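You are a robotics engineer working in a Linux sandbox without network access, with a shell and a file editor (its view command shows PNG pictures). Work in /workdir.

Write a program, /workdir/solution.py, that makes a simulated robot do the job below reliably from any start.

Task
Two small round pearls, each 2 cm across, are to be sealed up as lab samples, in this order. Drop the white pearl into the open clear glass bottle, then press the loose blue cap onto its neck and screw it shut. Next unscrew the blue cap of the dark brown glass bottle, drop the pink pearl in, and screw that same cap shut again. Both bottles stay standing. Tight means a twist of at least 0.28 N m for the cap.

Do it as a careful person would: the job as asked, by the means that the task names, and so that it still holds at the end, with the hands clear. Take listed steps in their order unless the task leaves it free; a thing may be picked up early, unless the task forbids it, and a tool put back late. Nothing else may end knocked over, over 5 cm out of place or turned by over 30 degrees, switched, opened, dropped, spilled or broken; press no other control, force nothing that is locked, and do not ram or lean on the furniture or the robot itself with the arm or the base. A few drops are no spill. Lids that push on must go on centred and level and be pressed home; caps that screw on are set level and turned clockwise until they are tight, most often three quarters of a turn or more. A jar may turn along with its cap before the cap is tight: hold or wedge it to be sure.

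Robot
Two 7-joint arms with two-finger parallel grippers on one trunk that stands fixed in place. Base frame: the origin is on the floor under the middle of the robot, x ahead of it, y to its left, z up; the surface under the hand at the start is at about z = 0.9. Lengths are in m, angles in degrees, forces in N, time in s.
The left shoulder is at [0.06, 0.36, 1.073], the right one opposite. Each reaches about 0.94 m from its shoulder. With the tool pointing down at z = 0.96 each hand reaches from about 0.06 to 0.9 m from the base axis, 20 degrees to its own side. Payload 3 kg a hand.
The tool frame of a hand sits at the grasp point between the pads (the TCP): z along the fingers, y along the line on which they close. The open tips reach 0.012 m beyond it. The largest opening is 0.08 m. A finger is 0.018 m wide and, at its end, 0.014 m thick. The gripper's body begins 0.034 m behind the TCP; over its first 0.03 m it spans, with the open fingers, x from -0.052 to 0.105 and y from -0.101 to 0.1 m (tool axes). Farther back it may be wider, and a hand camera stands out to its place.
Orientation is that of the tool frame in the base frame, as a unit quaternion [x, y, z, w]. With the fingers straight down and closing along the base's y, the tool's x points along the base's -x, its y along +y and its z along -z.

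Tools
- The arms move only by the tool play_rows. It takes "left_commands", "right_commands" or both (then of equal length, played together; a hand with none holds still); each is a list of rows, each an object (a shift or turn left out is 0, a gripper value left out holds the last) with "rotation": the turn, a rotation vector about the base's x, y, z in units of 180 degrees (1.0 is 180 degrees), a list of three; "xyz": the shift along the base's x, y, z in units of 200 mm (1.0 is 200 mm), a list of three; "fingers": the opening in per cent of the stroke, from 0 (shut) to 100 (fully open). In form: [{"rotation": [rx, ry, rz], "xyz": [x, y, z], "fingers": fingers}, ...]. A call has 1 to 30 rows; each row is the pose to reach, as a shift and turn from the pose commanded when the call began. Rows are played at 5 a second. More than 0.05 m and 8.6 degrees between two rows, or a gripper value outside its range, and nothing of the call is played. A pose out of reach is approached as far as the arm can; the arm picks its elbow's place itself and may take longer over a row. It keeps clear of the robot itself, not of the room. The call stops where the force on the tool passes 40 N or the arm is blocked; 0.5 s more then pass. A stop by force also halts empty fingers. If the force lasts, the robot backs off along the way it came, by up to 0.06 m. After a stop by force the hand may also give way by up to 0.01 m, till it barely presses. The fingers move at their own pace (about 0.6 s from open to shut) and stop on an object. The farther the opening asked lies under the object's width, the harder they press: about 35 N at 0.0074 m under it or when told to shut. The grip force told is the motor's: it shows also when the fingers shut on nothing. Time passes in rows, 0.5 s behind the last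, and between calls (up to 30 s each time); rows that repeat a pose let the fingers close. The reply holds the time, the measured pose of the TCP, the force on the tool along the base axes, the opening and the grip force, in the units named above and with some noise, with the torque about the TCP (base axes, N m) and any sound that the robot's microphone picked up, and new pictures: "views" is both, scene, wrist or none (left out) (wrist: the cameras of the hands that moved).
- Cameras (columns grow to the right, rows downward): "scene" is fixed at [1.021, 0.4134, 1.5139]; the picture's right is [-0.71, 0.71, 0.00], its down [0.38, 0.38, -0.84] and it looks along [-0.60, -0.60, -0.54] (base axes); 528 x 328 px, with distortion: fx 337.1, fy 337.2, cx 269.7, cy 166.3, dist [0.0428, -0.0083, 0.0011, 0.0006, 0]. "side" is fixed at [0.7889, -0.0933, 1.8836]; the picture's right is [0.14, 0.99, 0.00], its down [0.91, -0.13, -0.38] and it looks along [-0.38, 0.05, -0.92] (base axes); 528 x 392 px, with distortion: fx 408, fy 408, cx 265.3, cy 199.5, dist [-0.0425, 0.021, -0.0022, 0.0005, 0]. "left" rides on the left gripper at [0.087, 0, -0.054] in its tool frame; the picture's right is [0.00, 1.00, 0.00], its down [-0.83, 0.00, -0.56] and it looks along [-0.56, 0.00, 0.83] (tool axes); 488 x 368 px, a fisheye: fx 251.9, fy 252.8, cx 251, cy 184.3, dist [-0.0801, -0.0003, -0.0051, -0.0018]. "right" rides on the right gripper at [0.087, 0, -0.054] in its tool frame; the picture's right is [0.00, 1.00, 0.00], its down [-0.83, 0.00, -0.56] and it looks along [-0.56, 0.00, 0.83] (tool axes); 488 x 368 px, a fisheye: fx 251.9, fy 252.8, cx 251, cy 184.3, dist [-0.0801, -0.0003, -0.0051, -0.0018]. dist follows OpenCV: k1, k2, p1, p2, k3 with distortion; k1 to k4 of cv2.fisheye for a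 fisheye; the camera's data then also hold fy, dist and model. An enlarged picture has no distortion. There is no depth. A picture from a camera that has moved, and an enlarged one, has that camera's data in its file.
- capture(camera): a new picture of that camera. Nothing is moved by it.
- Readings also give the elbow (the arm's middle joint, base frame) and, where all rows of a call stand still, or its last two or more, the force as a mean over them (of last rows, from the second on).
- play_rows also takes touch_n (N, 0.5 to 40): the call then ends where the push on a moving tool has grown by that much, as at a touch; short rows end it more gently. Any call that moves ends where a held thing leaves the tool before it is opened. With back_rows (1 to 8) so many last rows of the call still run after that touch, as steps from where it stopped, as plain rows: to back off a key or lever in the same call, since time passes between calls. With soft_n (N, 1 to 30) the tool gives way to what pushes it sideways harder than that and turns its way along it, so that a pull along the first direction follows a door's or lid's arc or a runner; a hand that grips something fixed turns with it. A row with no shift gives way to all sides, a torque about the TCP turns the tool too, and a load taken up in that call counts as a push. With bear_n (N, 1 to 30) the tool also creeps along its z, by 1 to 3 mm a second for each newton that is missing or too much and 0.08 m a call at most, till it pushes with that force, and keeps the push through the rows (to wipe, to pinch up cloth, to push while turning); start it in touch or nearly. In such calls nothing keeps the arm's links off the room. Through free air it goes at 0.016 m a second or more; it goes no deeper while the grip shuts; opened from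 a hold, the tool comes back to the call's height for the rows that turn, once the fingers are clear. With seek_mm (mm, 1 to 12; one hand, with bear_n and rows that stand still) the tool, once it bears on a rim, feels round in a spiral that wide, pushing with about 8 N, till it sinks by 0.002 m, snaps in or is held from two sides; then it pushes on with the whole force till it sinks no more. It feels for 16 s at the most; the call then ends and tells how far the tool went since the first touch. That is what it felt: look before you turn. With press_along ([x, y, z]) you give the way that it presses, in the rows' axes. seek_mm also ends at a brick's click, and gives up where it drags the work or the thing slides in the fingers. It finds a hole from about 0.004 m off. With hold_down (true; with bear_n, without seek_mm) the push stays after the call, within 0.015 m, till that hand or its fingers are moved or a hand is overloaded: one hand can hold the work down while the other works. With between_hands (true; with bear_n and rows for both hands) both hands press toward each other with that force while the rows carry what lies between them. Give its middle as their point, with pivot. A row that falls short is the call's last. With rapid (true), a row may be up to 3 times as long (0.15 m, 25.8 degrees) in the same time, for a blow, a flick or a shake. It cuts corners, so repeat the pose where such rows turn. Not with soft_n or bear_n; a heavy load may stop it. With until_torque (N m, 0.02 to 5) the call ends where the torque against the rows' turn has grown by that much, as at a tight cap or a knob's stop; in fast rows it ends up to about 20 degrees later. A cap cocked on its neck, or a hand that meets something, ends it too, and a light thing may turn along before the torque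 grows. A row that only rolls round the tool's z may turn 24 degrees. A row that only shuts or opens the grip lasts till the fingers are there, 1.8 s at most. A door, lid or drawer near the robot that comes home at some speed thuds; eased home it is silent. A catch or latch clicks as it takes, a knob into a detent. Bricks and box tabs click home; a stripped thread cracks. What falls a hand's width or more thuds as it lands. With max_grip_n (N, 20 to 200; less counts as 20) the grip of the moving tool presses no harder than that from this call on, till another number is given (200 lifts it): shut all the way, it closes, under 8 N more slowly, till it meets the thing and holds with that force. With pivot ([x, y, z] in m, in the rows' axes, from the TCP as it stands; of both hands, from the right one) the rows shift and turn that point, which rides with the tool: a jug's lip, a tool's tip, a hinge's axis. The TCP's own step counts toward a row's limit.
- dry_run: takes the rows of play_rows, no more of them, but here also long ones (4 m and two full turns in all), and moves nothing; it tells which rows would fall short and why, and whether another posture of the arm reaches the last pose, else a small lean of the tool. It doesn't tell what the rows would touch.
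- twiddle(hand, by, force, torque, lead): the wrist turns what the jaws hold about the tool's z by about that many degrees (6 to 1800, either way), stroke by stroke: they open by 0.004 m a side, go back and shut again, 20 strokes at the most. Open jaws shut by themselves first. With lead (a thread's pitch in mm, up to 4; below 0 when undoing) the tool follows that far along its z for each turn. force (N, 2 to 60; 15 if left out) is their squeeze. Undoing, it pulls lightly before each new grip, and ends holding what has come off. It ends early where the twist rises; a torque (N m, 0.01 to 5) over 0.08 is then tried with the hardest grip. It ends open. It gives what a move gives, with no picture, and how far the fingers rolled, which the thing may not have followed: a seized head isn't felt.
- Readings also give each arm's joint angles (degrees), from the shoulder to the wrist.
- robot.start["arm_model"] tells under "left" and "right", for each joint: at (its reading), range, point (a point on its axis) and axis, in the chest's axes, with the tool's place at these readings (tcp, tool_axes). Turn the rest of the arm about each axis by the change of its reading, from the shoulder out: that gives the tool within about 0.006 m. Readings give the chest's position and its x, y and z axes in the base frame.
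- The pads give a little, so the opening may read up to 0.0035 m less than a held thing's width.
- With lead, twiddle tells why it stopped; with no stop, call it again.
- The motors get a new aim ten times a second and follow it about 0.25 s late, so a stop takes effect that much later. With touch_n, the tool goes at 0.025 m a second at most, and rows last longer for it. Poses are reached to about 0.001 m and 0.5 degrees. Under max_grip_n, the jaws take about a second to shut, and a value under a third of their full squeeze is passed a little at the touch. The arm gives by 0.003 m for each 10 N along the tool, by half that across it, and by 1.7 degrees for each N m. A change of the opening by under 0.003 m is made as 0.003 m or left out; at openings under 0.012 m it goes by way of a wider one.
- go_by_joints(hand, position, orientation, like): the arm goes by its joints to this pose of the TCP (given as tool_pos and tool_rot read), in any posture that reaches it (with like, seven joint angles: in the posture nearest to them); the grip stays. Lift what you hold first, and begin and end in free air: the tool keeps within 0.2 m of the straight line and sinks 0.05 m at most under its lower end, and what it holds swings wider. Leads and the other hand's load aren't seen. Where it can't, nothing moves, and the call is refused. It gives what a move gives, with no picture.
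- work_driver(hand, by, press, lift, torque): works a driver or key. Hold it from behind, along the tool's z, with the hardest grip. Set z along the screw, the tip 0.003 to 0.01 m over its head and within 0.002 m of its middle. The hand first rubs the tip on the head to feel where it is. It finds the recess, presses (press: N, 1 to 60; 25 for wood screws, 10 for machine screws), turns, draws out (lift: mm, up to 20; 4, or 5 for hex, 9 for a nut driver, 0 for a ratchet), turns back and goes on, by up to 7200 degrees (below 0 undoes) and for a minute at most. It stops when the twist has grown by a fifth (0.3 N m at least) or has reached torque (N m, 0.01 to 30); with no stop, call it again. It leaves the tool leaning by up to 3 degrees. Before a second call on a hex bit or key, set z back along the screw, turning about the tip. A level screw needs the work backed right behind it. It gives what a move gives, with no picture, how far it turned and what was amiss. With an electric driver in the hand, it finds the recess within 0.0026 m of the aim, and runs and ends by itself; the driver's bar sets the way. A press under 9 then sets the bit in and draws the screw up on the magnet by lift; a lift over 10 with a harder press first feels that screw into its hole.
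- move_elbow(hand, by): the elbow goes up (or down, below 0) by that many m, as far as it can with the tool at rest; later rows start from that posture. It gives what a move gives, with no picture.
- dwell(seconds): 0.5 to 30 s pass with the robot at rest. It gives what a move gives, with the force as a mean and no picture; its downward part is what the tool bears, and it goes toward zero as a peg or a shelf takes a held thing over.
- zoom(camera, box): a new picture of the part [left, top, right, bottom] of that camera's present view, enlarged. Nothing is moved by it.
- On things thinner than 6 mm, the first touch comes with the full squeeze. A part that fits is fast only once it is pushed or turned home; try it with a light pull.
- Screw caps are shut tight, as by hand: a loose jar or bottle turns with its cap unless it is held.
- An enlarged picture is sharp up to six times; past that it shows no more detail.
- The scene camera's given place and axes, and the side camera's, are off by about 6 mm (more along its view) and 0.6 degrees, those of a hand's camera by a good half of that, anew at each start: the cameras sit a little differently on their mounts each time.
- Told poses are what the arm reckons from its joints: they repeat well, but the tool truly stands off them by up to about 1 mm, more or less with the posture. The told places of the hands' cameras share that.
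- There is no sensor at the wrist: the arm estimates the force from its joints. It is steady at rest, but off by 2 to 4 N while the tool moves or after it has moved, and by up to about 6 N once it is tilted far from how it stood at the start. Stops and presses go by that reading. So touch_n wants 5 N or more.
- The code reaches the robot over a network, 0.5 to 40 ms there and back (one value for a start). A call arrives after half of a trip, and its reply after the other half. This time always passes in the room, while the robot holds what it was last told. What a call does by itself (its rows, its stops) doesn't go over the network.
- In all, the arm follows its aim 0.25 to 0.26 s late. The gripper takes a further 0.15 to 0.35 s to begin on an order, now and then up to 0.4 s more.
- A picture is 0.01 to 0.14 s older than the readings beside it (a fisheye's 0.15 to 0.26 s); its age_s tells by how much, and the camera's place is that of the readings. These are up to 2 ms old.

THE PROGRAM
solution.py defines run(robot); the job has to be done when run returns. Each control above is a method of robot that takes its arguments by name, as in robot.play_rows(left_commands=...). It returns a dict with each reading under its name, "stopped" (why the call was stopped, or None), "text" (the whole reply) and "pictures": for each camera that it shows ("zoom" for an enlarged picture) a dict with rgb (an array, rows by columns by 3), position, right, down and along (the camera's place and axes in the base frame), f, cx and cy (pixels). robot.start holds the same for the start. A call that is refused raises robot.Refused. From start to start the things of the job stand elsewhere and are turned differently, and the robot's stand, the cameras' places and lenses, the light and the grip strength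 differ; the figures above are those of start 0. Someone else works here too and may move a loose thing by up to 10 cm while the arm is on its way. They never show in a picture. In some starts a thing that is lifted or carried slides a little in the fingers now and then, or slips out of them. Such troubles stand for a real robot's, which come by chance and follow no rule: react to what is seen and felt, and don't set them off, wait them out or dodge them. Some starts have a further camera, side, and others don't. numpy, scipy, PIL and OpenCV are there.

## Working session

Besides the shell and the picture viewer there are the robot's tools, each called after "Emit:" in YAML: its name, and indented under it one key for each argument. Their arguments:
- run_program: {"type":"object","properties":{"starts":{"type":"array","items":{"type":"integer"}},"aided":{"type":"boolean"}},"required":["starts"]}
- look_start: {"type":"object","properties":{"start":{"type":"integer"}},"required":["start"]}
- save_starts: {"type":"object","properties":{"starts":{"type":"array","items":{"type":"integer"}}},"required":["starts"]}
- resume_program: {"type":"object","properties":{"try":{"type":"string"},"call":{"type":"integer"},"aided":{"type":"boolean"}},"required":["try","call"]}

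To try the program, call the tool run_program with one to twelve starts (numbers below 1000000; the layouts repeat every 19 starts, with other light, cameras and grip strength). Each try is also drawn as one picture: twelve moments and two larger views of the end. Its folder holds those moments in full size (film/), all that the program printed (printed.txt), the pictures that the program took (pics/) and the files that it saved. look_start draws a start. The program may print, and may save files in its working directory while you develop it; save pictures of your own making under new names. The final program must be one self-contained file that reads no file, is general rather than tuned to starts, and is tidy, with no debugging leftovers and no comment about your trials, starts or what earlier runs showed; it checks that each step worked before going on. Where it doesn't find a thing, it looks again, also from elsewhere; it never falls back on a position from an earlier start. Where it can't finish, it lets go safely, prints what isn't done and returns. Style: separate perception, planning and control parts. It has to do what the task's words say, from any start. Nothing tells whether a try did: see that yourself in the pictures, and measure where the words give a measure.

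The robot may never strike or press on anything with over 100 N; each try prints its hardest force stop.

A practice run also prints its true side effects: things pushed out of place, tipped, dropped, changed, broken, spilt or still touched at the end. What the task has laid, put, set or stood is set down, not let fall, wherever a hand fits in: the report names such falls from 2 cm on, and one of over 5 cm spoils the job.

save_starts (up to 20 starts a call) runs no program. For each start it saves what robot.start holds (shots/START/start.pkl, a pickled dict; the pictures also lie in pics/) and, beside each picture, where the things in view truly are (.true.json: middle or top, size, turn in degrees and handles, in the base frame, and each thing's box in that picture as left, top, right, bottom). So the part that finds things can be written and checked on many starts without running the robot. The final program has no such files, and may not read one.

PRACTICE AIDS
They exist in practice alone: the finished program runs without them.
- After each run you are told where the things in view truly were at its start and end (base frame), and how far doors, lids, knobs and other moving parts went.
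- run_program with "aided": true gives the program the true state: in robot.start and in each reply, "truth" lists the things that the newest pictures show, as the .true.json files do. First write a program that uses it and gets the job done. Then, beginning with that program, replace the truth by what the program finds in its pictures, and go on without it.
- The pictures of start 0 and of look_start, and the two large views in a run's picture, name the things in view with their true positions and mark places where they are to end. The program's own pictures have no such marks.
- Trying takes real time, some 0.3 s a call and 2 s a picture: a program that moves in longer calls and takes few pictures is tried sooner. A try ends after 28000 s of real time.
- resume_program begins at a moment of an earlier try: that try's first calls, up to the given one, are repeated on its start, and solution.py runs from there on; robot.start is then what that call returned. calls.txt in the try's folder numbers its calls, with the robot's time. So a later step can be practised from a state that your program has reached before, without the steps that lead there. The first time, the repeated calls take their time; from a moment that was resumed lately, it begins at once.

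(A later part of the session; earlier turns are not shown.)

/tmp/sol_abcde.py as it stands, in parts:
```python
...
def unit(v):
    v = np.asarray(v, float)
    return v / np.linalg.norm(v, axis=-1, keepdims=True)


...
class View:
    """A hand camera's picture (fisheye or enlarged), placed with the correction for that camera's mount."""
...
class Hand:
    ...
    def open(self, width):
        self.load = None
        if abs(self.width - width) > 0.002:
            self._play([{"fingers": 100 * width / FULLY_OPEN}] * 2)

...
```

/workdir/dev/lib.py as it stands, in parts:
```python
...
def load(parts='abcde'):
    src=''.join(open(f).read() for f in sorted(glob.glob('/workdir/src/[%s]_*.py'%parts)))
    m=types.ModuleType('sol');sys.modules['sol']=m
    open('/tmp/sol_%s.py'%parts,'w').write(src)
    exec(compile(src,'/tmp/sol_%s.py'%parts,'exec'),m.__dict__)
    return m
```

```bash
cd /workdir && grep -n "" runs/014_start3/log.txt | awk -F'[][]' '{split($2,a," "); if (a[1]>=185 && a[1]<=262) print}' | cut -c1-260
```

```text
129:[186 167s] see pink exp [0.654 0.25 ] range 0.56 [0.6533 0.249 ] dz 42.0 true [0.651, 0.25, 0.906] tilt 0 ERR [ 2.3 -1. ]
130:[186 167s] >> let_go
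131:[186 167s] >> close clear bottle loose cap
132:[186 167s] >> hold clear bottle loose cap
133:[186 167s] >> approach left clear bottle
134:[187 174s] go l [0.7383, 0.1706, 1.3212] yaw -94.0 F [-1.9, -0.9, -2.9] Tz -0.16 -0.02 w 0.08 g 0.0 q [19, 11, 8, 85, -61, 65, -32] like [23, 11, 3, 85, -60, 64, -32]    
135:[188 176s] go l [0.5799, -0.3509, 1.1456] yaw 149.9 F [-2.9, -3.7, 2.3] Tz 0.36 -0.08 w 0.08 g 0.2 q [51, 43, 6, 66, -120, 30, -59] like [51, 43, 6, 66, -120, 30, -59]    
136:[190 177s] see mouth exp [ 0.6137 -0.3701] range 0.22 [ 0.6085 -0.3699] dz -12.7 true [0.609, -0.37, 0.968] tilt 0 ERR [-0.5  0.1]
137:[191 179s] pl l [0.5751, -0.3502, 1.0657] yaw 150.0 F [-5.1, -5.2, 2.4] Tz 0.73 -0.01 w 0.08 g 0.2 q [53, 46, 4, 70, -128, 35, -48]     
138:[193 180s] see mouth exp [ 0.6085 -0.3699] range 0.15 [ 0.6088 -0.3704] dz -7.2 true [0.609, -0.37, 0.968] tilt 0 ERR [-0.2 -0.4]
139:[193 180s] << approach cost 9.3
140:[194 185s] pl l [0.5749, -0.3511, 0.9582] yaw 150.1 F [-3.5, -4.6, 2.8] Tz 0.82 -0.01 w 0.08 g 0.0 q [55, 55, 3, 68, -135, 40, -38]  {'touch_n': 10}   
141:[195 187s] pl l [0.6052, -0.3679, 0.9577] yaw 150.1 F [-5.3, -3.2, 1.0] Tz 0.47 -0.01 w 0.08 g 0.1 q [53, 64, 4, 53, -132, 35, -45]  {'touch_n': 10}   
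142:[196 188s] pl l [0.6052, -0.368, 0.9581] yaw 150.0 F [-4.9, -2.6, 2.4] Tz 0.35 -0.01 w 0.0692 g 43.0 q [53, 64, 4, 53, -131, 34, -46]  {'max_grip_n': 200}   
143:[196 188s] >> pick right loose cap
144:[196 188s] >> approach right loose cap
145:[197 190s] pl r [0.48, -0.3962, 1.3229] yaw 0.2 F [-1.3, -1.1, 1.8] Tz 0.37 -0.03 w 0.066 g 0.1 q [-5, -21, 0, 104, 0, 97, -5]     
146:[198 193s] go r [0.719, -0.2183, 1.1163] yaw 75.0 F [-1.0, -1.0, 1.7] Tz 0.37 -0.09 w 0.066 g 0.1 q [12, 22, 0, 82, 0, 76, -63] like [13, 22, -1, 82, 0, 76, -63]    
147:[200 194s] see cap exp [ 0.7192 -0.2182] range 0.28 [ 0.7107 -0.2203] dz 3.3 true [0.71, -0.22, 0.913] tilt 0 ERR [ 0.7 -0.3]
148:[201 197s] go r [0.7112, -0.2201, 1.1163] yaw 75.0 F [-0.8, -0.9, 1.1] Tz 0.36 -0.04 w 0.066 g 0.0 q [12, 20, 0, 85, 0, 75, -63] like [13, 20, -1, 85, 0, 75, -63]    
149:[203 198s] see cap exp [ 0.7107 -0.2203] range 0.28 [ 0.7107 -0.2203] dz 3.4 true [0.71, -0.22, 0.913] tilt 0 ERR [ 0.7 -0.3]
150:[204 199s] pl r [0.7099, -0.2203, 0.9774] yaw 75.0 F [-1.6, -0.1, 0.3] Tz 0.37 -0.03 w 0.066 g 0.1 q [12, 25, 1, 98, 0, 57, -63]     
151:[206 200s] see cap exp [ 0.7107 -0.2203] range 0.15 [ 0.7103 -0.2204] dz 4.4 true [0.71, -0.22, 0.913] tilt 0 ERR [ 0.3 -0.4]
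152:[206 200s] << approach cost 3.0
153:[207 203s] pl r [0.7111, -0.2202, 0.9177] yaw 75.0 F [-3.4, -1.1, 0.4] Tz 0.36 0.02 w 0.066 g 0.0 q [11, 30, 1, 99, 0, 51, -63]  {'touch_n': 10}   
154:[208 204s] pl r [0.7102, -0.2212, 0.9179] yaw 75.0 F [-3.6, -0.8, -0.8] Tz 0.38 0.08 w 0.066 g 0.1 q [11, 30, 1, 100, -1, 50, -62]     
155:[209 205s] pl r [0.7102, -0.2194, 0.918] yaw 75.0 F [-3.4, -1.3, -0.5] Tz 0.36 -0.17 w 0.066 g 0.0 q [11, 30, 1, 100, -1, 50, -62]     
156:[210 205s] pl r [0.71, -0.2204, 0.9183] yaw 74.7 F [-2.6, 0.2, -0.3] Tz 0.36 -0.07 w 0.066 g 0.2 q [12, 30, 1, 100, -1, 51, -62]     
157:[211 207s] pl r [0.71, -0.2205, 0.9184] yaw 74.7 F [-2.6, 0.2, -0.3] Tz 0.36 -0.07 w 0.0468 g 42.9 q [12, 30, 1, 100, -1, 51, -62]  {'max_grip_n': 200}   
158:[212 208s] pl r [0.7099, -0.2199, 0.9771] yaw 74.7 F [-1.6, -1.1, -0.9] Tz 0.38 -0.01 w 0.0468 g 43.1 q [11, 25, 1, 97, -1, 57, -62]     
159:[213 210s] pl r [0.7112, -0.2208, 1.1169] yaw 74.7 F [-0.4, 1.6, -0.4] Tz 0.38 -0.07 w 0.0468 g 43.0 q [11, 20, 2, 84, -1, 76, -62]     
160:[213 210s] >> approach right clear bottle
161:[214 213s] go r [0.6086, -0.3702, 1.116] yaw 149.7 F [-1.6, 0.8, 0.4] Tz 0.37 -0.03 w 0.0468 g 43.4 q [-2, -2, 1, 114, 0, 68, -150] like [2, -2, -3, 114, 0, 68, -151]    
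162:[216 214s] see mouth exp [ 0.6088 -0.3704] range 0.17 [ 0.6087 -0.3697] dz -2.1 true [0.608, -0.37, 0.968] tilt 0 ERR [0.7 0.3]
163:[217 215s] pl r [0.6083, -0.3696, 1.0664] yaw 150.0 F [-1.3, -2.1, 0.5] Tz 0.37 -0.05 w 0.0468 g 43.0 q [-2, 0, 1, 119, 0, 61, -151]     
164:[217 215s] << approach cost 2.6
165:[217 215s] >> seat right clear bottle
166:[219 216s] inhand [ 0.6126 -0.3717  1.0654] tool [ 4.8 -0.4 -4. ] lean -1.8 true [0.608, -0.37, 1.061] tilt 0
167:[220 216s] pl r [0.6041, -0.3674, 1.0542] yaw 150.1 F [-0.5, -3.7, 1.8] Tz 0.51 -0.07 w 0.0468 g 43.2 q [-2, 0, 1, 122, -1, 57, -150]     
168:[221 217s] pl r [0.6045, -0.3677, 1.0541] yaw 150.0 F [-2.1, -0.9, 7.5] Tz 0.59 -0.15 w 0.0468 g 42.8 q [-2, 0, 1, 122, -1, 57, -150]     
169:[222 218s] pl r [0.6045, -0.3677, 1.0541] yaw 150.1 F [-0.5, -0.6, 8.7] Tz 0.54 -0.08 w 0.0468 g 43.3 q [-2, 0, 1, 122, -1, 57, -150]     
170:[223 219s] pl r [0.6048, -0.3678, 1.054] yaw 149.7 F [-1.5, -0.2, 11.8] Tz 0.55 -0.1 w 0.0468 g 42.8 q [-2, 0, 1, 122, -1, 57, -150]     
171:[224 219s] pl r [0.6049, -0.3678, 1.0539] yaw 149.6 F [-2.2, -0.8, 15.9] Tz 0.55 -0.12 w 0.0468 g 42.9 q [-2, 0, 1, 122, -2, 57, -149]     
172:[225 220s] pl r [0.6048, -0.3682, 1.054] yaw 150.2 F [-1.1, 0.7, 17.9] Tz 0.56 -0.23 w 0.0468 g 43.3 q [-2, 0, 1, 122, -1, 57, -150]     
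173:[226 221s] pl r [0.6048, -0.368, 1.0539] yaw 150.2 F [0.2, -1.4, 20.8] Tz 0.61 -0.27 w 0.0468 g 43.0 q [-2, 0, 1, 122, -1, 57, -150]     
174:[227 222s] pl r [0.6049, -0.3681, 1.054] yaw 149.8 F [-1.0, 1.1, 26.2] Tz 0.48 -0.09 w 0.0468 g 43.2 q [-2, 0, 1, 122, -1, 57, -150]     
175:[228 222s] pl r [0.6045, -0.368, 1.0538] yaw 150.0 F [1.4, -1.5, 26.3] Tz 0.49 -0.11 w 0.0468 g 42.9 q [-2, 0, 1, 122, -1, 57, -150]     
176:[229 225s] pl r [0.6035, -0.3678, 1.054] yaw 150.0 F [0.0, -0.5, 10.9] Tz 0.53 0.0 w 0.0468 g 42.8 q [-2, 0, 1, 122, -1, 57, -150]  {'bear_n': 12}   
177:[230 241s] pl r [0.6082, -0.3704, 1.0385] yaw 148.1 F [-2.1, 0.9, 2.5] Tz 0.5 -0.08 w 0.0468 g 42.4 q [-2, 2, 1, 121, 1, 57, -150]  {'bear_n': 12, 'seek_mm': 5}  STOP stopped in row 12 (right hand): it sank and bears again, or is held from two sides; the c
178:[230 241s] PRINT Trying to screw the loose cap onto the clear bottle: the cap does not go down over the neck.
179:[230 241s] >> let_go
180:[231 242s] pl r [0.6085, -0.3702, 1.0656] yaw 148.1 F [-1.7, 0.7, 1.0] Tz 0.53 0.03 w 0.0468 g 42.7 q [-2, 1, 1, 119, 1, 61, -150]     
181:[232 243s] pl r [0.6089, -0.3704, 1.1165] yaw 148.1 F [0.4, 0.2, -1.1] Tz 0.53 -0.09 w 0.0468 g 42.5 q [-2, -1, 1, 113, 1, 68, -150]     
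182:[232 243s] >> put_down right
183:[233 248s] go r [0.68, -0.5199, 1.116] yaw -14.8 F [0.3, 1.1, 0.3] Tz 0.5 -0.06 w 0.0468 g 42.8 q [-4, 15, -12, 92, 3, 73, -2] like [-6, 15, -9, 92, 2, 73, -1]    
184:[234 249s] pl r [0.6808, -0.5197, 0.9779] yaw -15.2 F [-0.4, 0.7, 1.5] Tz 0.43 -0.02 w 0.0468 g 43.1 q [-7, 22, -9, 104, 4, 55, -2]     
185:[236 250s] inhand [ 0.6772 -0.5185  0.9779] tool [ 3.8  0.3 -5. ] lean -0.2 true [0.681, -0.52, 0.973] tilt 1
186:[237 254s] pl r [0.6824, -0.5216, 0.9185] yaw -15.3 F [-0.4, 0.6, 2.6] Tz 0.45 -0.02 w 0.0468 g 42.9 q [-7, 27, -8, 105, 5, 48, -3]  {'touch_n': 10}   
187:[238 254s] pl r [0.6842, -0.5215, 0.9183] yaw -14.8 F [-1.3, 0.8, 3.4] Tz 0.45 -0.16 w 0.0468 g 43.2 q [-7, 27, -8, 105, 5, 48, -2]     
188:[239 256s] pl r [0.6844, -0.5215, 0.9183] yaw -14.9 F [-1.3, 0.9, 0.6] Tz 0.48 -0.06 w 0.0468 g 42.8 q [-7, 27, -8, 105, 5, 49, -2]  {'touch_n': 7}  STOP stopped in row 6 (right hand): the force on the tool changed by as much as was asked; the commanded po
189:[240 257s] pl r [0.6844, -0.5212, 0.9184] yaw -14.9 F [-0.2, 0.5, -1.4] Tz 0.48 -0.04 w 0.066 g 0.2 q [-7, 27, -8, 105, 5, 49, -3]     
190:[241 258s] pl r [0.6801, -0.5195, 0.977] yaw -14.9 F [-1.4, 0.4, -1.1] Tz 0.49 0.02 w 0.066 g 0.0 q [-7, 22, -9, 104, 4, 55, -2]     
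191:[242 260s] pl r [0.6811, -0.5202, 1.1168] yaw -14.9 F [-0.8, 1.4, 1.3] Tz 0.48 -0.14 w 0.066 g 0.1 q [-7, 16, -9, 92, 3, 74, -1]     
192:[243 262s] pl r [0.681, -0.5201, 1.1168] yaw -14.9 F [-0.8, 1.4, 1.5] Tz 0.47 -0.13 w 0.08 g 0.1 q [-7, 16, -9, 92, 3, 74, -1]     
193:[244 263s] go r [0.4798, -0.3962, 1.3227] yaw -0.2 F [-1.5, 1.5, 1.4] Tz 0.43 0.02 w 0.08 g 0.2 q [-5, -21, 0, 104, 0, 97, -5] like [-5, -21, 0, 103, 0, 98, -5]    
194:[245 265s] pl l [0.6049, -0.3681, 0.9578] yaw 149.9 F [-3.7, -3.1, 1.0] Tz 0.34 0.09 w 0.08 g 0.0 q [53, 64, 4, 53, -131, 34, -45]     
195:[246 266s] pl l [0.5751, -0.3508, 0.9583] yaw 149.9 F [-3.2, -4.6, 1.5] Tz 0.51 -0.04 w 0.08 g 0.0 q [55, 55, 3, 68, -134, 39, -38]     
196:[247 268s] pl l [0.5755, -0.3503, 1.0655] yaw 149.9 F [-2.5, -4.1, 1.0] Tz 0.4 -0.04 w 0.08 g 0.1 q [54, 46, 3, 70, -127, 33, -48]     
197:[248 269s] pl l [0.5787, -0.3509, 1.1466] yaw 149.9 F [-4.0, -2.4, 1.6] Tz 0.22 -0.01 w 0.08 g 0.0 q [53, 42, 4, 66, -118, 29, -59]     
198:[249 272s] go l [0.7394, 0.1727, 1.3221] yaw -92.4 F [-4.2, -1.3, -2.5] Tz -0.16 -0.14 w 0.08 g 0.0 q [27, 11, -1, 85, -58, 63, -32] like [24, 11, 2, 85, -59, 63, -32]    
199:[250 274s] go l [0.4804, 0.3949, 1.3229] yaw 0.1 F [-0.3, -2.1, -1.0] Tz -0.11 0.03 w 0.08 g 0.1 q [-5, -21, 0, 104, 0, 97, -5] like [-5, -21, 0, 103, 0, 98, -5]    
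200:[250 274s] >> survey
201:[256 278s] see mouth exp [ 0.612 -0.372] range 0.41 [ 0.613  -0.3704] dz -13.8 true [0.608, -0.37, 0.968] tilt 0 ERR [ 5.  -0.4]
202:[258 279s] see capped exp [0.628 0.352] range 0.43 [0.6266 0.3534] dz -1.4 true [0.625, 0.354, 1.029] tilt 0 ERR [ 1.6 -0.6]
203:[260 280s] see cap exp [ 0.698 -0.53 ] range 0.58 [ 0.6922 -0.5259] dz 4.0 true [0.625, 0.354, 1.029] tilt 0 ERR [  67.2 -879.9]
204:[262 281s] see pink exp [0.654 0.25 ] range 0.56 [0.6535 0.249 ] dz 41.1 true [0.651, 0.25, 0.906] tilt 0 ERR [ 2.5 -1. ]
205:[262 281s] >> close clear bottle loose cap
206:[262 281s] >> hold clear bottle loose cap
207:[262 281s] >> approach left clear bottle
```

```bash
cd /workdir && grep -n "inhand\|bear_n\|PRINT\|calibrate" runs/014_start3/log.txt | cut -c1-330; cat dev/lib.py; cat mont.py; ls runs/014_start3 | head; ls runs/014_start3/pics | head -5;  ls runs/014_start3/pics | wc -l
```

```text
9:[16 13s] >> calibrate left
26:[36 37s] << calibrate [-1.1 -3.6 -4.6] [0.08 0.11 0.06]
27:[36 37s] >> calibrate right
44:[56 60s] PRINT Trying to find the things and check the hand cameras: the right camera's views of the clear bottle disagree.
58:[84 77s] >> calibrate right
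76:[105 102s] << calibrate [-0.7 -2.3 -6.4] [ 0.89 -0.25 -0.18]
166:[219 216s] inhand [ 0.6126 -0.3717  1.0654] tool [ 4.8 -0.4 -4. ] lean -1.8 true [0.608, -0.37, 1.061] tilt 0
176:[229 225s] pl r [0.6035, -0.3678, 1.054] yaw 150.0 F [0.0, -0.5, 10.9] Tz 0.53 0.0 w 0.0468 g 42.8 q [-2, 0, 1, 122, -1, 57, -150]  {'bear_n': 12}   
177:[230 241s] pl r [0.6082, -0.3704, 1.0385] yaw 148.1 F [-2.1, 0.9, 2.5] Tz 0.5 -0.08 w 0.0468 g 42.4 q [-2, 2, 1, 121, 1, 57, -150]  {'bear_n': 12, 'seek_mm': 5}  STOP stopped in row 12 (right hand): it sank and bears again, or is held from two sides; the commanded pose is now the measured one 
178:[230 241s] PRINT Trying to screw the loose cap onto the clear bottle: the cap does not go down over the neck.
185:[236 250s] inhand [ 0.6772 -0.5185  0.9779] tool [ 3.8  0.3 -5. ] lean -0.2 true [0.681, -0.52, 0.973] tilt 1
237:[292 327s] inhand [ 0.6121 -0.3725  1.0667] tool [ 4.6 -0.3 -5.1] lean -1.5 true [0.608, -0.37, 1.062] tilt 0
247:[302 337s] pl r [0.6041, -0.3692, 1.0533] yaw 150.3 F [0.5, 1.0, 12.7] Tz 0.45 -0.13 w 0.0464 g 42.5 q [-45, 0, 44, 122, 0, 58, -151]  {'bear_n': 12}   
248:[303 343s] pl r [0.6071, -0.3714, 1.0379] yaw 149.7 F [-0.7, 1.1, 2.6] Tz 0.32 -0.04 w 0.0464 g 42.6 q [-44, 3, 44, 120, -2, 58, -150]  {'bear_n': 12, 'seek_mm': 5}  STOP stopped in row 12 (right hand): it sank and bears again, or is held from two sides; the commanded pose is now the measured one 
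249:[303 343s] PRINT Trying to screw the loose cap onto the clear bottle: the cap does not go down over the neck.
256:[309 356s] inhand [ 0.7364 -0.4407  0.9783] tool [ 4.2  0.3 -5.3] lean 0.1 true [0.74, -0.44, 0.973] tilt 1
311:[368 436s] inhand [ 0.612  -0.3736  1.0645] tool [ 4.5 -0.7 -2.7] lean -1.4 true [0.608, -0.371, 1.06] tilt 0
319:[376 444s] pl r [0.6023, -0.3691, 1.0551] yaw 150.3 F [-1.2, 1.3, 11.5] Tz 0.53 -0.05 w 0.0464 g 42.7 q [-36, 0, 35, 122, 0, 58, -151]  {'bear_n': 12}   
320:[377 454s] pl r [0.6062, -0.3711, 1.0396] yaw 149.7 F [-2.8, -0.2, 1.9] Tz 0.55 -0.02 w 0.0464 g 42.7 q [-35, 2, 34, 122, 0, 57, -151]  {'bear_n': 12, 'seek_mm': 5}  STOP stopped in row 12 (right hand): it sank and bears again, or is held from two sides; the commanded pose is now the measured one 
321:[377 454s] PRINT Trying to screw the loose cap onto the clear bottle: the cap does not go down over the neck.
328:[383 464s] inhand [ 0.6167 -0.537   0.9764] tool [ 4.7  0.9 -3.1] lean -0.3 true [0.62, -0.539, 0.972] tilt 0
378:[436 536s] inhand [ 0.6115 -0.373   1.0664] tool [ 4.9 -0.  -5. ] lean -1.5 true [0.607, -0.37, 1.062] tilt 1
387:[445 545s] pl r [0.6026, -0.3686, 1.0531] yaw 145.3 F [-2.6, -2.5, 11.7] Tz 0.66 -0.13 w 0.0468 g 42.9 q [-62, 0, 61, 122, 0, 58, -146]  {'bear_n': 12}   
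388:[446 556s] pl r [0.6047, -0.3716, 1.0391] yaw 145.6 F [-0.9, 0.6, -2.3] Tz 0.62 -0.11 w 0.0468 g 42.7 q [-61, 3, 59, 122, 1, 57, -148]  {'bear_n': 12, 'seek_mm': 5}  STOP stopped in row 12 (right hand): it sank and bears again, or is held from two sides; the commanded pose is now the measured one 
389:[446 556s] PRINT Trying to screw the loose cap onto the clear bottle: the cap does not go down over the neck.
397:[453 566s] inhand [ 0.7155 -0.4796  0.9785] tool [ 4.8  0.2 -4.7] lean 2.8 true [0.72, -0.48, 0.974] tilt 4
452:[512 649s] inhand [ 0.6136 -0.375   1.0659] tool [ 4.6 -1.2 -4.9] lean -1.4 true [0.609, -0.373, 1.061] tilt 0
462:[521 656s] PRINT Trying to screw the loose cap onto the clear bottle: the right hand did not reach its place.
470:[528 670s] inhand [ 0.6178 -0.5352  0.9807] tool [ 5.3  2.5 -6.9] lean 12.6 true [0.62, -0.539, 0.976] tilt 14
525:[588 750s] inhand [ 0.6064 -0.3656  1.0664] tool [ 4.8 -0.6 -5.3] lean -1.9 true [0.602, -0.363, 1.062] tilt 0
534:[597 759s] pl r [0.5975, -0.3615, 1.0531] yaw 145.1 F [-1.2, -2.5, 11.6] Tz 0.24 -0.14 w 0.0468 g 43.0 q [-60, -3, 60, 123, 2, 57, -146]  {'bear_n': 12}   
535:[598 772s] pl r [0.6009, -0.3653, 1.0388] yaw 145.6 F [-2.4, 0.6, 2.7] Tz 0.3 -0.21 w 0.0468 g 42.7 q [-59, 0, 57, 124, 4, 54, -149]  {'bear_n': 12, 'seek_mm': 5}  STOP stopped in row 12 (right hand): it sank and bears again, or is held from two sides; the commanded pose is now the measured one 
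536:[598 772s] PRINT Trying to screw the loose cap onto the clear bottle: the cap does not go down over the neck.
543:[604 782s] inhand [ 0.7159 -0.4797  0.9781] tool [ 3.   0.5 -5.9] lean 0.0 true [0.72, -0.48, 0.973] tilt 1
558:[618 805s] PRINT Not done: screw the loose cap onto the clear bottle; unscrew the brown bottle's cap; drop the pink pearl into the brown bottle; screw the brown bottle shut again.
import types,sys,glob
def load(parts='abcde'):
    src=''.join(open(f).read() for f in sorted(glob.glob('/workdir/src/[%s]_*.py'%parts)))
    m=types.ModuleType('sol');sys.modules['sol']=m
    open('/tmp/sol_%s.py'%parts,'w').write(src)
    exec(compile(src,'/tmp/sol_%s.py'%parts,'exec'),m.__dict__)
    return m
import sys,pickle,numpy as np,cv2
def mont(ims,cols,scale=1):
    h=max(i.shape[0] for i in ims);w=max(i.shape[1] for i in ims)
    rows=(len(ims)+cols-1)//cols
    out=np.zeros((rows*h,cols*w,3),np.uint8)
    for k,i in enumerate(ims):
        out[(k//cols)*h:(k//cols)*h+i.shape[0],(k%cols)*w:(k%cols)*w+i.shape[1]]=i
    if scale!=1: out=cv2.resize(out,None,fx=scale,fy=scale,interpolation=cv2.INTER_CUBIC)
    return out
if __name__=='__main__':
    for cam in ['scene','left','right']:
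        for j,rng in enumerate([range(0,9),range(9,19)]):
            ims=[pickle.load(open(f'shots/{i}/start.pkl','rb'))['pictures'][cam]['rgb'][:,:,::-1] for i in rng]
            cv2.imwrite(f'view/{cam}{j}.png',mont(ims,3))
calls.txt
film
film.png
log.txt
looks.pkl
pics
printed.txt
solution.py
000_left.json
000_left.png
000_right.json
000_right.png
000_scene.json
306
```

```bash
cd /workdir && python3 - <<'E'
import pickle,numpy as np
S=pickle.load(open('runs/014_start3/looks.pkl','rb'))
for i,l in enumerate(S['looks'][:70]):
    p=l['picture']
    print(i,l['call'],l['look'],None if l['found'] is None else np.round(l['found'] if l['look']!='inhand' else l['found'][0],4), l['truth'] and l['truth']['centre'], np.round(p['position'],3), round(p['f']))
print(S['looks'][0]['truth']); print(S['looks'][0]['picture'].keys())
E
```

```text
0 6 mouth [ 0.5755 -0.333   1.0136] [0.569, -0.324, 0.968] [ 0.472 -0.219  1.378] 1150
1 8 capped [0.6334 0.3574 1.0252] [0.625, 0.354, 1.029] [0.374 0.152 1.387] 1158
2 10 cap [ 0.7211 -0.2231  0.9056] [0.71, -0.22, 0.913] [0.374 0.152 1.387] 930
3 12 white [ 0.5947 -0.0946  0.9391] [0.605, -0.115, 0.906] [0.374 0.152 1.387] 1035
4 14 pink [0.6331 0.2433 0.9476] [0.651, 0.25, 0.906] [0.374 0.152 1.387] 1430
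5 19 capped [0.6307 0.3552 1.0266] [0.625, 0.354, 1.029] [0.543 0.355 1.191] 768
6 22 capped [0.6306 0.3552 1.0266] [0.625, 0.354, 1.029] [0.543 0.354 1.179] 716
7 25 capped [0.6266 0.348  1.0264] [0.625, 0.354, 1.029] [0.629 0.441 1.18 ] 932
8 28 capped [0.6265 0.3478 1.0267] [0.625, 0.354, 1.029] [0.629 0.441 1.13 ] 664
9 31 capped [0.6239 0.3593 1.027 ] [0.625, 0.354, 1.029] [0.629 0.268 1.13 ] 664
10 34 capped [0.6236 0.3594 1.0265] [0.625, 0.354, 1.029] [0.629 0.268 1.18 ] 930
11 39 mouth [ 0.5745 -0.3241  1.026 ] [0.569, -0.324, 0.968] [ 0.483 -0.326  1.19 ] 820
12 42 mouth [ 0.5745 -0.3241  1.0266] [0.569, -0.324, 0.968] [ 0.483 -0.324  1.18 ] 786
13 45 mouth [ 0.5693 -0.329   1.0268] [0.569, -0.324, 0.968] [ 0.57  -0.237  1.18 ] 1037
14 48 mouth None [0.609, -0.37, 0.968] [ 0.57  -0.238  1.129] 720
15 51 mouth None [0.609, -0.37, 0.968] [ 0.569 -0.41   1.13 ] 725
16 54 mouth None [0.609, -0.37, 0.968] [ 0.57  -0.41   1.179] 1026
17 62 mouth [ 0.6233 -0.3699  1.013 ] [0.609, -0.37, 0.968] [ 0.394 -0.396  1.376] 1488
18 64 capped [0.6276 0.3531 1.0273] [0.625, 0.354, 1.029] [0.393 0.395 1.377] 1482
19 66 cap [ 0.7142 -0.2214  0.9066] [0.625, 0.354, 1.029] [ 0.394 -0.396  1.376] 1333
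20 68 white [ 0.5856 -0.1449  0.9499] [0.605, -0.115, 0.906] [ 0.394 -0.396  1.376] 985
21 70 pink [0.6305 0.2617 0.9469] [0.651, 0.25, 0.906] [0.393 0.395 1.377] 1333
22 76 mouth [ 0.6233 -0.37    1.0131] [0.609, -0.37, 0.968] [ 0.394 -0.396  1.376] 1488
23 78 capped [0.6276 0.3531 1.0273] [0.625, 0.354, 1.029] [0.393 0.395 1.377] 1482
24 80 cap [ 0.7142 -0.2214  0.9066] [0.625, 0.354, 1.029] [ 0.394 -0.396  1.376] 1333
25 82 white [ 0.5854 -0.145   0.9501] [0.605, -0.115, 0.906] [ 0.394 -0.396  1.376] 985
26 84 pink [0.6298 0.2621 0.9482] [0.651, 0.25, 0.906] [0.393 0.395 1.377] 1333
27 88 mouth [ 0.6141 -0.3698  1.0264] [0.609, -0.37, 0.968] [ 0.523 -0.371  1.19 ] 827
28 91 mouth [ 0.6139 -0.3697  1.0269] [0.609, -0.37, 0.968] [ 0.522 -0.37   1.179] 781
29 94 mouth [ 0.6088 -0.3743  1.0272] [0.609, -0.37, 0.968] [ 0.61  -0.283  1.179] 1027
30 97 mouth [ 0.6094 -0.3743  1.0303] [0.609, -0.37, 0.968] [ 0.609 -0.283  1.131] 737
31 100 mouth [ 0.6087 -0.3648  1.0302] [0.609, -0.37, 0.968] [ 0.609 -0.456  1.129] 725
32 103 mouth [ 0.6092 -0.3647  1.027 ] [0.609, -0.37, 0.968] [ 0.61  -0.456  1.179] 1039
33 111 mouth [ 0.6232 -0.3691  1.0213] [0.609, -0.37, 0.968] [ 0.394 -0.397  1.376] 1490
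34 113 capped [0.6272 0.3534 1.028 ] [0.625, 0.354, 1.029] [0.393 0.395 1.377] 1467
35 115 cap [ 0.7161 -0.2198  0.9172] [0.625, 0.354, 1.029] [ 0.394 -0.397  1.376] 1339
36 117 white [ 0.5868 -0.1437  0.9583] [0.605, -0.115, 0.906] [ 0.394 -0.397  1.376] 989
37 119 pink [0.6311 0.2612 0.9456] [0.651, 0.25, 0.906] [0.393 0.395 1.377] 1342
38 123 white None [0.605, -0.115, 0.906] [ 0.538 -0.155  1.17 ] 1350
39 129 mouth None [0.625, 0.354, 0.968] [0.393 0.395 1.377] 1445
40 131 mouth None [0.609, -0.37, 0.968] [ 0.538 -0.155  1.17 ] 582
41 133 mouth None [0.609, -0.37, 0.968] [ 0.538 -0.155  1.17 ] 114
42 135 capped None [0.71, -0.22, 0.913] [0.393 0.395 1.377] 480
43 137 capped None [0.71, -0.22, 0.913] [ 0.538 -0.155  1.17 ] 456
44 139 capped None [0.71, -0.22, 0.913] [0.393 0.395 1.377] 221
45 141 capped [0.6276 0.3532 1.0273] [0.625, 0.354, 1.029] [0.393 0.395 1.377] 1482
46 143 cap [ 0.7104 -0.2224  0.9169] [0.71, -0.22, 0.913] [ 0.538 -0.155  1.17 ] 987
47 145 white [ 0.5974 -0.1203  0.9369] [0.605, -0.115, 0.906] [ 0.538 -0.155  1.17 ] 1314
48 147 pink [0.6321 0.261  0.9442] [0.651, 0.25, 0.906] [0.393 0.395 1.377] 1350
49 150 white [ 0.5966 -0.1205  0.9366] [0.605, -0.115, 0.906] [ 0.532 -0.159  1.17 ] 1350
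50 153 white [ 0.5943 -0.1216  0.9233] [0.605, -0.115, 0.906] [ 0.531 -0.158  1.027] 954
51 160 mouth [ 0.6101 -0.3697  1.0331] [0.609, -0.37, 0.968] [ 0.528 -0.37   1.17 ] 775
52 174 mouth [ 0.6235 -0.3689  1.021 ] [0.609, -0.37, 0.968] [ 0.394 -0.397  1.377] 1490
53 176 capped [0.6276 0.3531 1.0274] [0.625, 0.354, 1.029] [0.393 0.395 1.376] 1470
54 178 cap [ 0.7163 -0.2197  0.917 ] [0.625, 0.354, 1.029] [ 0.394 -0.397  1.377] 1339
55 180 white None [0.651, 0.25, 0.906] [0.393 0.395 1.376] 1379
56 182 white None [0.608, -0.37, 0.911] [ 0.394 -0.397  1.377] 1442
57 184 white [ 0.6187 -0.4097  0.8878] [0.608, -0.37, 0.911] [0.393 0.395 1.376] 114
58 186 pink [0.6297 0.2618 0.948 ] [0.651, 0.25, 0.906] [0.393 0.395 1.376] 1342
59 190 mouth [ 0.6128 -0.3725  1.0233] [0.609, -0.37, 0.968] [ 0.539 -0.328  1.236] 761
60 193 mouth [ 0.6132 -0.373   1.0288] [0.609, -0.37, 0.968] [ 0.534 -0.327  1.157] 622
61 200 cap [ 0.7105 -0.2214  0.9163] [0.71, -0.22, 0.913] [ 0.697 -0.302  1.17 ] 1129
62 203 cap [ 0.7104 -0.2214  0.9164] [0.71, -0.22, 0.913] [ 0.689 -0.304  1.17 ] 1117
63 206 cap [ 0.7095 -0.2236  0.9174] [0.71, -0.22, 0.913] [ 0.688 -0.304  1.031] 619
64 216 mouth [ 0.6074 -0.369   1.0339] [0.608, -0.37, 0.968] [ 0.685 -0.413  1.17 ] 782
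65 219 inhand [ 0.6126 -0.3717  1.0654] [0.608, -0.37, 1.061] [ 0.684 -0.413  1.12 ] 472
66 236 inhand [ 0.6772 -0.5185  0.9779] [0.681, -0.52, 0.973] [ 0.598 -0.497  1.032] 474
67 256 mouth [ 0.622  -0.3694  1.0222] [0.608, -0.37, 0.968] [ 0.394 -0.395  1.376] 1488
68 258 capped [0.6276 0.3533 1.0276] [0.625, 0.354, 1.029] [0.393 0.394 1.376] 1485
69 260 cap [ 0.6896 -0.5248  0.917 ] [0.625, 0.354, 1.029] [ 0.394 -0.395  1.376] 1386
{'name': 'lab bottle', 'centre': [0.569, -0.324, 0.968], 'size': [0.07, 0.07, 0.136], 'yaw': 48.0, 'tilt': 0, 'foot_top_z': [0.9, 1.036]}
dict_keys(['position', 'right', 'down', 'along', 'f', 'cx', 'cy', 'age_s', 'rgb'])
```

```bash
cd /workdir && cat > dev/joint.py <<'E'
import pickle,numpy as np,sys,cv2
sys.path.insert(0,'/workdir/dev')
from lib import load
from scipy.optimize import least_squares
m=load('ab')
def looks(run):
    S=pickle.load(open(f'/workdir/runs/{run}/looks.pkl','rb'))
    for l in S['looks']:
        l['picture']['rgb']=cv2.imdecode(l['picture']['rgb'],1)
    return S['looks']
if __name__=='__main__':
    L=looks(sys.argv[1])
    H={'mouth':1.036,'capped':1.029,'cap':0.913,'white':0.906,'pink':0.906}
    D=[]
    mounts={}
    for i,l in enumerate(L):
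        if l['found'] is None or l['truth'] is None: continue
        f=l['found'][0] if l['look']=='inhand' else l['found']
        t=np.array(l['truth']['centre'],float)
        if l['look']=='mouth': t[2]=1.036
        if np.linalg.norm(t-f)>0.06 or l['truth']['tilt']>2: continue
        p=l['picture']
        ray=l['axes']@(f-l['origin'])
        told=np.array([p[a] for a in('right','down','along')])
        sh=told@(l['origin']-np.array(p['position']))
        D.append((i,l,t,ray,sh))
    # which hand: by mount key / position
    for i,l,t,ray,sh in D:
        pos=l['picture']['position']
        l['hand']=0 if (pos[1]>0.1 or abs(sh[0]+0.0011)<0.0002) else 1
    kinds=['mouth','capped','cap','white','pink','inhand']
    def res(p,show=False):
        out=[]
        for i,l,t,ray,sh in D:
            v=m.View(l['picture'],p[6*l['hand']:6*l['hand']+6])
            s=1+p[12+kinds.index(l['look'])]
            e=v.axes@(t-v.origin)-ray*s
            u=m.unit(ray);al=e@u;r=np.linalg.norm(ray)
            out+=list((e-al*u)/(0.0005+0.001*r))+[al/(0.02*r)]
            if show: print(i,l['look'],l['hand'],'range %.2f'%r,'lat',(1000*(e-al*u)).round(1),'along %.1f (%.1f%%)'%(1000*al,100*al/r))
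        return np.array(out)
    for d in D: d[1]['picture']={**d[1]['picture'],'rgb':np.zeros((2,2,3))}
    r=least_squares(res,np.zeros(18),x_scale=0.001,loss='soft_l1')
    res(r.x,True)
    for h in (0,1): print(h,(r.x[6*h:6*h+3]*1000).round(1),np.degrees(r.x[6*h+3:6*h+6]).round(2))
    print(dict(zip(kinds,r.x[12:].round(4))))
E
python3 dev/joint.py 014_start3
```

```text
0 mouth 1 range 0.40 lat [ 0.  -0.2 -0.1] along -1.7 (-0.4%)
1 capped 0 range 0.49 lat [-0.3 -0.   0.1] along -1.1 (-0.2%)
2 cap 0 range 0.70 lat [-0.3 -0.  -0.2] along -3.4 (-0.5%)
3 white 0 range 0.56 lat [ 0.1 -0.2  0. ] along -12.6 (-2.3%)
4 pink 0 range 0.52 lat [-0.6 -0.3  0.1] along 2.3 (0.4%)
5 capped 0 range 0.19 lat [ 0.4 -0.1 -0. ] along 0.5 (0.3%)
6 capped 0 range 0.18 lat [ 0.4 -0.  -0. ] along 0.5 (0.3%)
7 capped 0 range 0.18 lat [ 0.  -0.3 -0. ] along 0.1 (0.1%)
8 capped 0 range 0.14 lat [ 0.1 -0.7  0.1] along -0.2 (-0.2%)
9 capped 0 range 0.14 lat [ 0.5 -0.2  0. ] along 0.7 (0.5%)
10 capped 0 range 0.18 lat [0.2 0.2 0. ] along 0.5 (0.3%)
11 mouth 1 range 0.19 lat [-0.  -0.4 -0. ] along -0.5 (-0.3%)
12 mouth 1 range 0.18 lat [-0.1 -0.5 -0. ] along -0.7 (-0.4%)
13 mouth 1 range 0.18 lat [-0.6 -0.  -0. ] along -0.2 (-0.1%)
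17 mouth 1 range 0.43 lat [-0.4  0.3  0. ] along -1.6 (-0.4%)
18 capped 0 range 0.43 lat [0.2 0.1 0. ] along -0.7 (-0.2%)
20 white 1 range 0.53 lat [ 0.1 -0.1 -0.1] along 3.9 (0.7%)
21 pink 0 range 0.51 lat [-0.1 -0.2 -0. ] along -0.0 (-0.0%)
22 mouth 1 range 0.43 lat [-0.3  0.3  0. ] along -1.5 (-0.4%)
23 capped 0 range 0.43 lat [0.2 0.2 0. ] along -0.6 (-0.1%)
25 white 1 range 0.53 lat [ 0.1 -0.  -0.1] along 4.1 (0.8%)
26 pink 0 range 0.51 lat [-0.1 -0.2 -0. ] along 1.5 (0.3%)
27 mouth 1 range 0.19 lat [-0.4 -0.2 -0. ] along -0.0 (-0.0%)
28 mouth 1 range 0.18 lat [-0.4 -0.   0. ] along -0.2 (-0.1%)
29 mouth 1 range 0.18 lat [-0.1  0.3  0. ] along 0.4 (0.2%)
30 mouth 1 range 0.14 lat [-0.1  0.1 -0. ] along 0.4 (0.3%)
31 mouth 1 range 0.13 lat [-0.1 -0.4  0.1] along -0.3 (-0.2%)
32 mouth 1 range 0.18 lat [ 0.  -0.4 -0. ] along -0.2 (-0.1%)
33 mouth 1 range 0.43 lat [-0.1  0.2  0. ] along -1.1 (-0.2%)
34 capped 0 range 0.43 lat [0.1 0.1 0. ] along 0.1 (0.0%)
37 pink 0 range 0.51 lat [ 0.  -0.1  0. ] along -1.7 (-0.3%)
45 capped 0 range 0.43 lat [0.2 0.2 0. ] along -0.7 (-0.2%)
46 cap 1 range 0.32 lat [ 0.3 -0.2  0.1] along -0.7 (-0.2%)
47 white 1 range 0.25 lat [ 0.2 -0.4 -0.1] along 1.9 (0.8%)
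48 pink 0 range 0.52 lat [-0.3 -0.3 -0.1] along -3.6 (-0.7%)
49 white 1 range 0.25 lat [ 0.1 -0.2 -0.1] along 1.4 (0.6%)
50 white 1 range 0.13 lat [ 0.1 -0.4  0. ] along 1.2 (0.9%)
51 mouth 1 range 0.17 lat [-0.3  0.   0. ] along 0.1 (0.1%)
52 mouth 1 range 0.43 lat [-0.2  0.1  0. ] along -1.4 (-0.3%)
53 capped 0 range 0.43 lat [0.3 0.1 0. ] along -0.6 (-0.1%)
57 white 0 range 0.97 lat [-0.2  1.8  0. ] along -144.1 (-14.9%)
58 pink 0 range 0.51 lat [ 0.1 -0.   0. ] along 1.4 (0.3%)
59 mouth 0 range 0.24 lat [-0.  -0.2  0.1] along 0.1 (0.1%)
60 mouth 0 range 0.16 lat [-0.2 -0.2  0. ] along 0.6 (0.4%)
61 cap 1 range 0.27 lat [0.5 0.1 0. ] along 0.1 (0.0%)
62 cap 1 range 0.27 lat [0.4 0.2 0.1] along 0.1 (0.0%)
63 cap 1 range 0.15 lat [ 0.4  0.  -0. ] along -0.1 (-0.1%)
64 mouth 1 range 0.17 lat [ 0.5  0.1 -0. ] along 0.9 (0.6%)
65 inhand 1 range 0.11 lat [ 0.9  0.5 -0.2] along 0.1 (0.1%)
66 inhand 1 range 0.10 lat [-0.5 -0.3  0.1] along -0.3 (-0.3%)
67 mouth 1 range 0.43 lat [ 0.1 -0.1 -0. ] along -0.2 (-0.1%)
68 capped 0 range 0.43 lat [ 0.1 -0.   0. ] along -0.4 (-0.1%)
70 pink 0 range 0.51 lat [ 0.  -0.1 -0. ] along 0.2 (0.0%)
71 mouth 0 range 0.24 lat [-0.   0.1 -0.1] along 0.0 (0.0%)
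72 mouth 0 range 0.16 lat [-0.4  0.1 -0. ] along 0.3 (0.2%)
73 cap 1 range 0.27 lat [-0.4  0.2  0.1] along 0.5 (0.2%)
74 cap 1 range 0.27 lat [0.  0.4 0.1] along 0.4 (0.2%)
75 cap 1 range 0.15 lat [-0.3 -0.   0. ] along 0.1 (0.0%)
76 mouth 1 range 0.17 lat [1.1 0.4 0. ] along 0.7 (0.4%)
77 inhand 1 range 0.10 lat [-0.1  0.2 -0.1] along 0.3 (0.3%)
78 inhand 1 range 0.10 lat [-0.2 -0.8  0.3] along -0.4 (-0.4%)
79 mouth 1 range 0.43 lat [ 0.3 -0.4 -0. ] along -0.5 (-0.1%)
80 capped 0 range 0.43 lat [0.3 0.1 0. ] along -0.7 (-0.2%)
82 pink 0 range 0.51 lat [ 0.1 -0.1  0. ] along -0.0 (-0.0%)
83 mouth 0 range 0.24 lat [-0.6  0.1 -0.1] along 0.0 (0.0%)
84 mouth 0 range 0.16 lat [-0.5  0.3 -0.1] along 0.0 (0.0%)
85 cap 1 range 0.27 lat [-0.   0.1  0. ] along 0.6 (0.2%)
86 cap 1 range 0.27 lat [0.  0.3 0.1] along 0.6 (0.2%)
87 cap 1 range 0.15 lat [ 0.  0. -0.] along 0.0 (0.0%)
88 mouth 1 range 0.17 lat [ 0.4 -0.4 -0. ] along 0.6 (0.4%)
89 inhand 1 range 0.11 lat [-0.2  0.4 -0.1] along 0.0 (0.0%)
90 inhand 1 range 0.10 lat [ 0.  -0.1  0. ] along -0.7 (-0.7%)
91 mouth 1 range 0.43 lat [ 0.3 -0.2 -0. ] along -0.2 (-0.0%)
92 capped 0 range 0.43 lat [0.  0.2 0. ] along -0.0 (-0.0%)
94 pink 0 range 0.52 lat [-0.1  0.2 -0. ] along -3.8 (-0.7%)
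95 mouth 0 range 0.24 lat [-0.6  0.2 -0.1] along 0.2 (0.1%)
96 mouth 0 range 0.16 lat [-0.8  0.2 -0.1] along 0.1 (0.1%)
97 cap 1 range 0.27 lat [0.3 0.2 0.1] along 0.3 (0.1%)
98 cap 1 range 0.15 lat [ 0.2  0.  -0. ] along -0.1 (-0.1%)
99 mouth 1 range 0.17 lat [-0.4  0.  -0. ] along 0.8 (0.5%)
100 inhand 1 range 0.11 lat [ 0.1  0.8 -0.3] along 0.5 (0.5%)
102 mouth 1 range 0.43 lat [-0.2  0.1  0. ] along -1.4 (-0.3%)
103 capped 0 range 0.43 lat [ 0.2 -0.   0. ] along -0.2 (-0.1%)
105 pink 0 range 0.51 lat [ 0.2 -0.1  0. ] along 1.5 (0.3%)
106 mouth 0 range 0.24 lat [-0.1 -0.4  0.2] along 0.4 (0.2%)
107 mouth 0 range 0.16 lat [ 0.1 -0.2  0.1] along 0.7 (0.4%)
108 cap 1 range 0.27 lat [-0.5  0.3  0.1] along -0.1 (-0.0%)
109 cap 1 range 0.27 lat [-0.2 -0.  -0. ] along 0.1 (0.1%)
110 cap 1 range 0.15 lat [-0.3 -0.1  0. ] along -0.3 (-0.2%)
112 inhand 1 range 0.11 lat [ 1.   0.1 -0.1] along 0.4 (0.4%)
114 mouth 1 range 0.43 lat [-0.1 -0.5 -0. ] along -2.4 (-0.6%)
115 capped 0 range 0.43 lat [0.  0.2 0. ] along -0.6 (-0.1%)
119 pink 0 range 0.51 lat [-0.1 -0.1 -0. ] along 2.0 (0.4%)
120 mouth 0 range 0.24 lat [ 0.2  0.4 -0.2] along 0.3 (0.1%)
121 mouth 0 range 0.16 lat [ 0.3  0.3 -0.1] along -0.0 (-0.0%)
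122 cap 1 range 0.27 lat [-0.1  0.1  0. ] along 0.4 (0.1%)
123 cap 1 range 0.15 lat [-0.1  0.  -0. ] along -0.2 (-0.1%)
124 mouth 1 range 0.17 lat [0.  0.1 0. ] along 0.4 (0.2%)
125 inhand 1 range 0.10 lat [ 0.5  0.6 -0.2] along 0.2 (0.2%)
126 inhand 1 range 0.10 lat [-0.2 -0.4  0.2] along -0.2 (-0.2%)
0 [-1.6 -2.5 -4.6] [-0.26 -0.01  0.06]
1 [-1.1  1.   0.5] [-0.17 -0.43 -0.14]
{'mouth': np.float64(-0.0599), 'capped': np.float64(-0.0053), 'cap': np.float64(-0.0082), 'white': np.float64(0.0996), 'pink': np.float64(0.0922), 'inhand': np.float64(-0.0115)}
```

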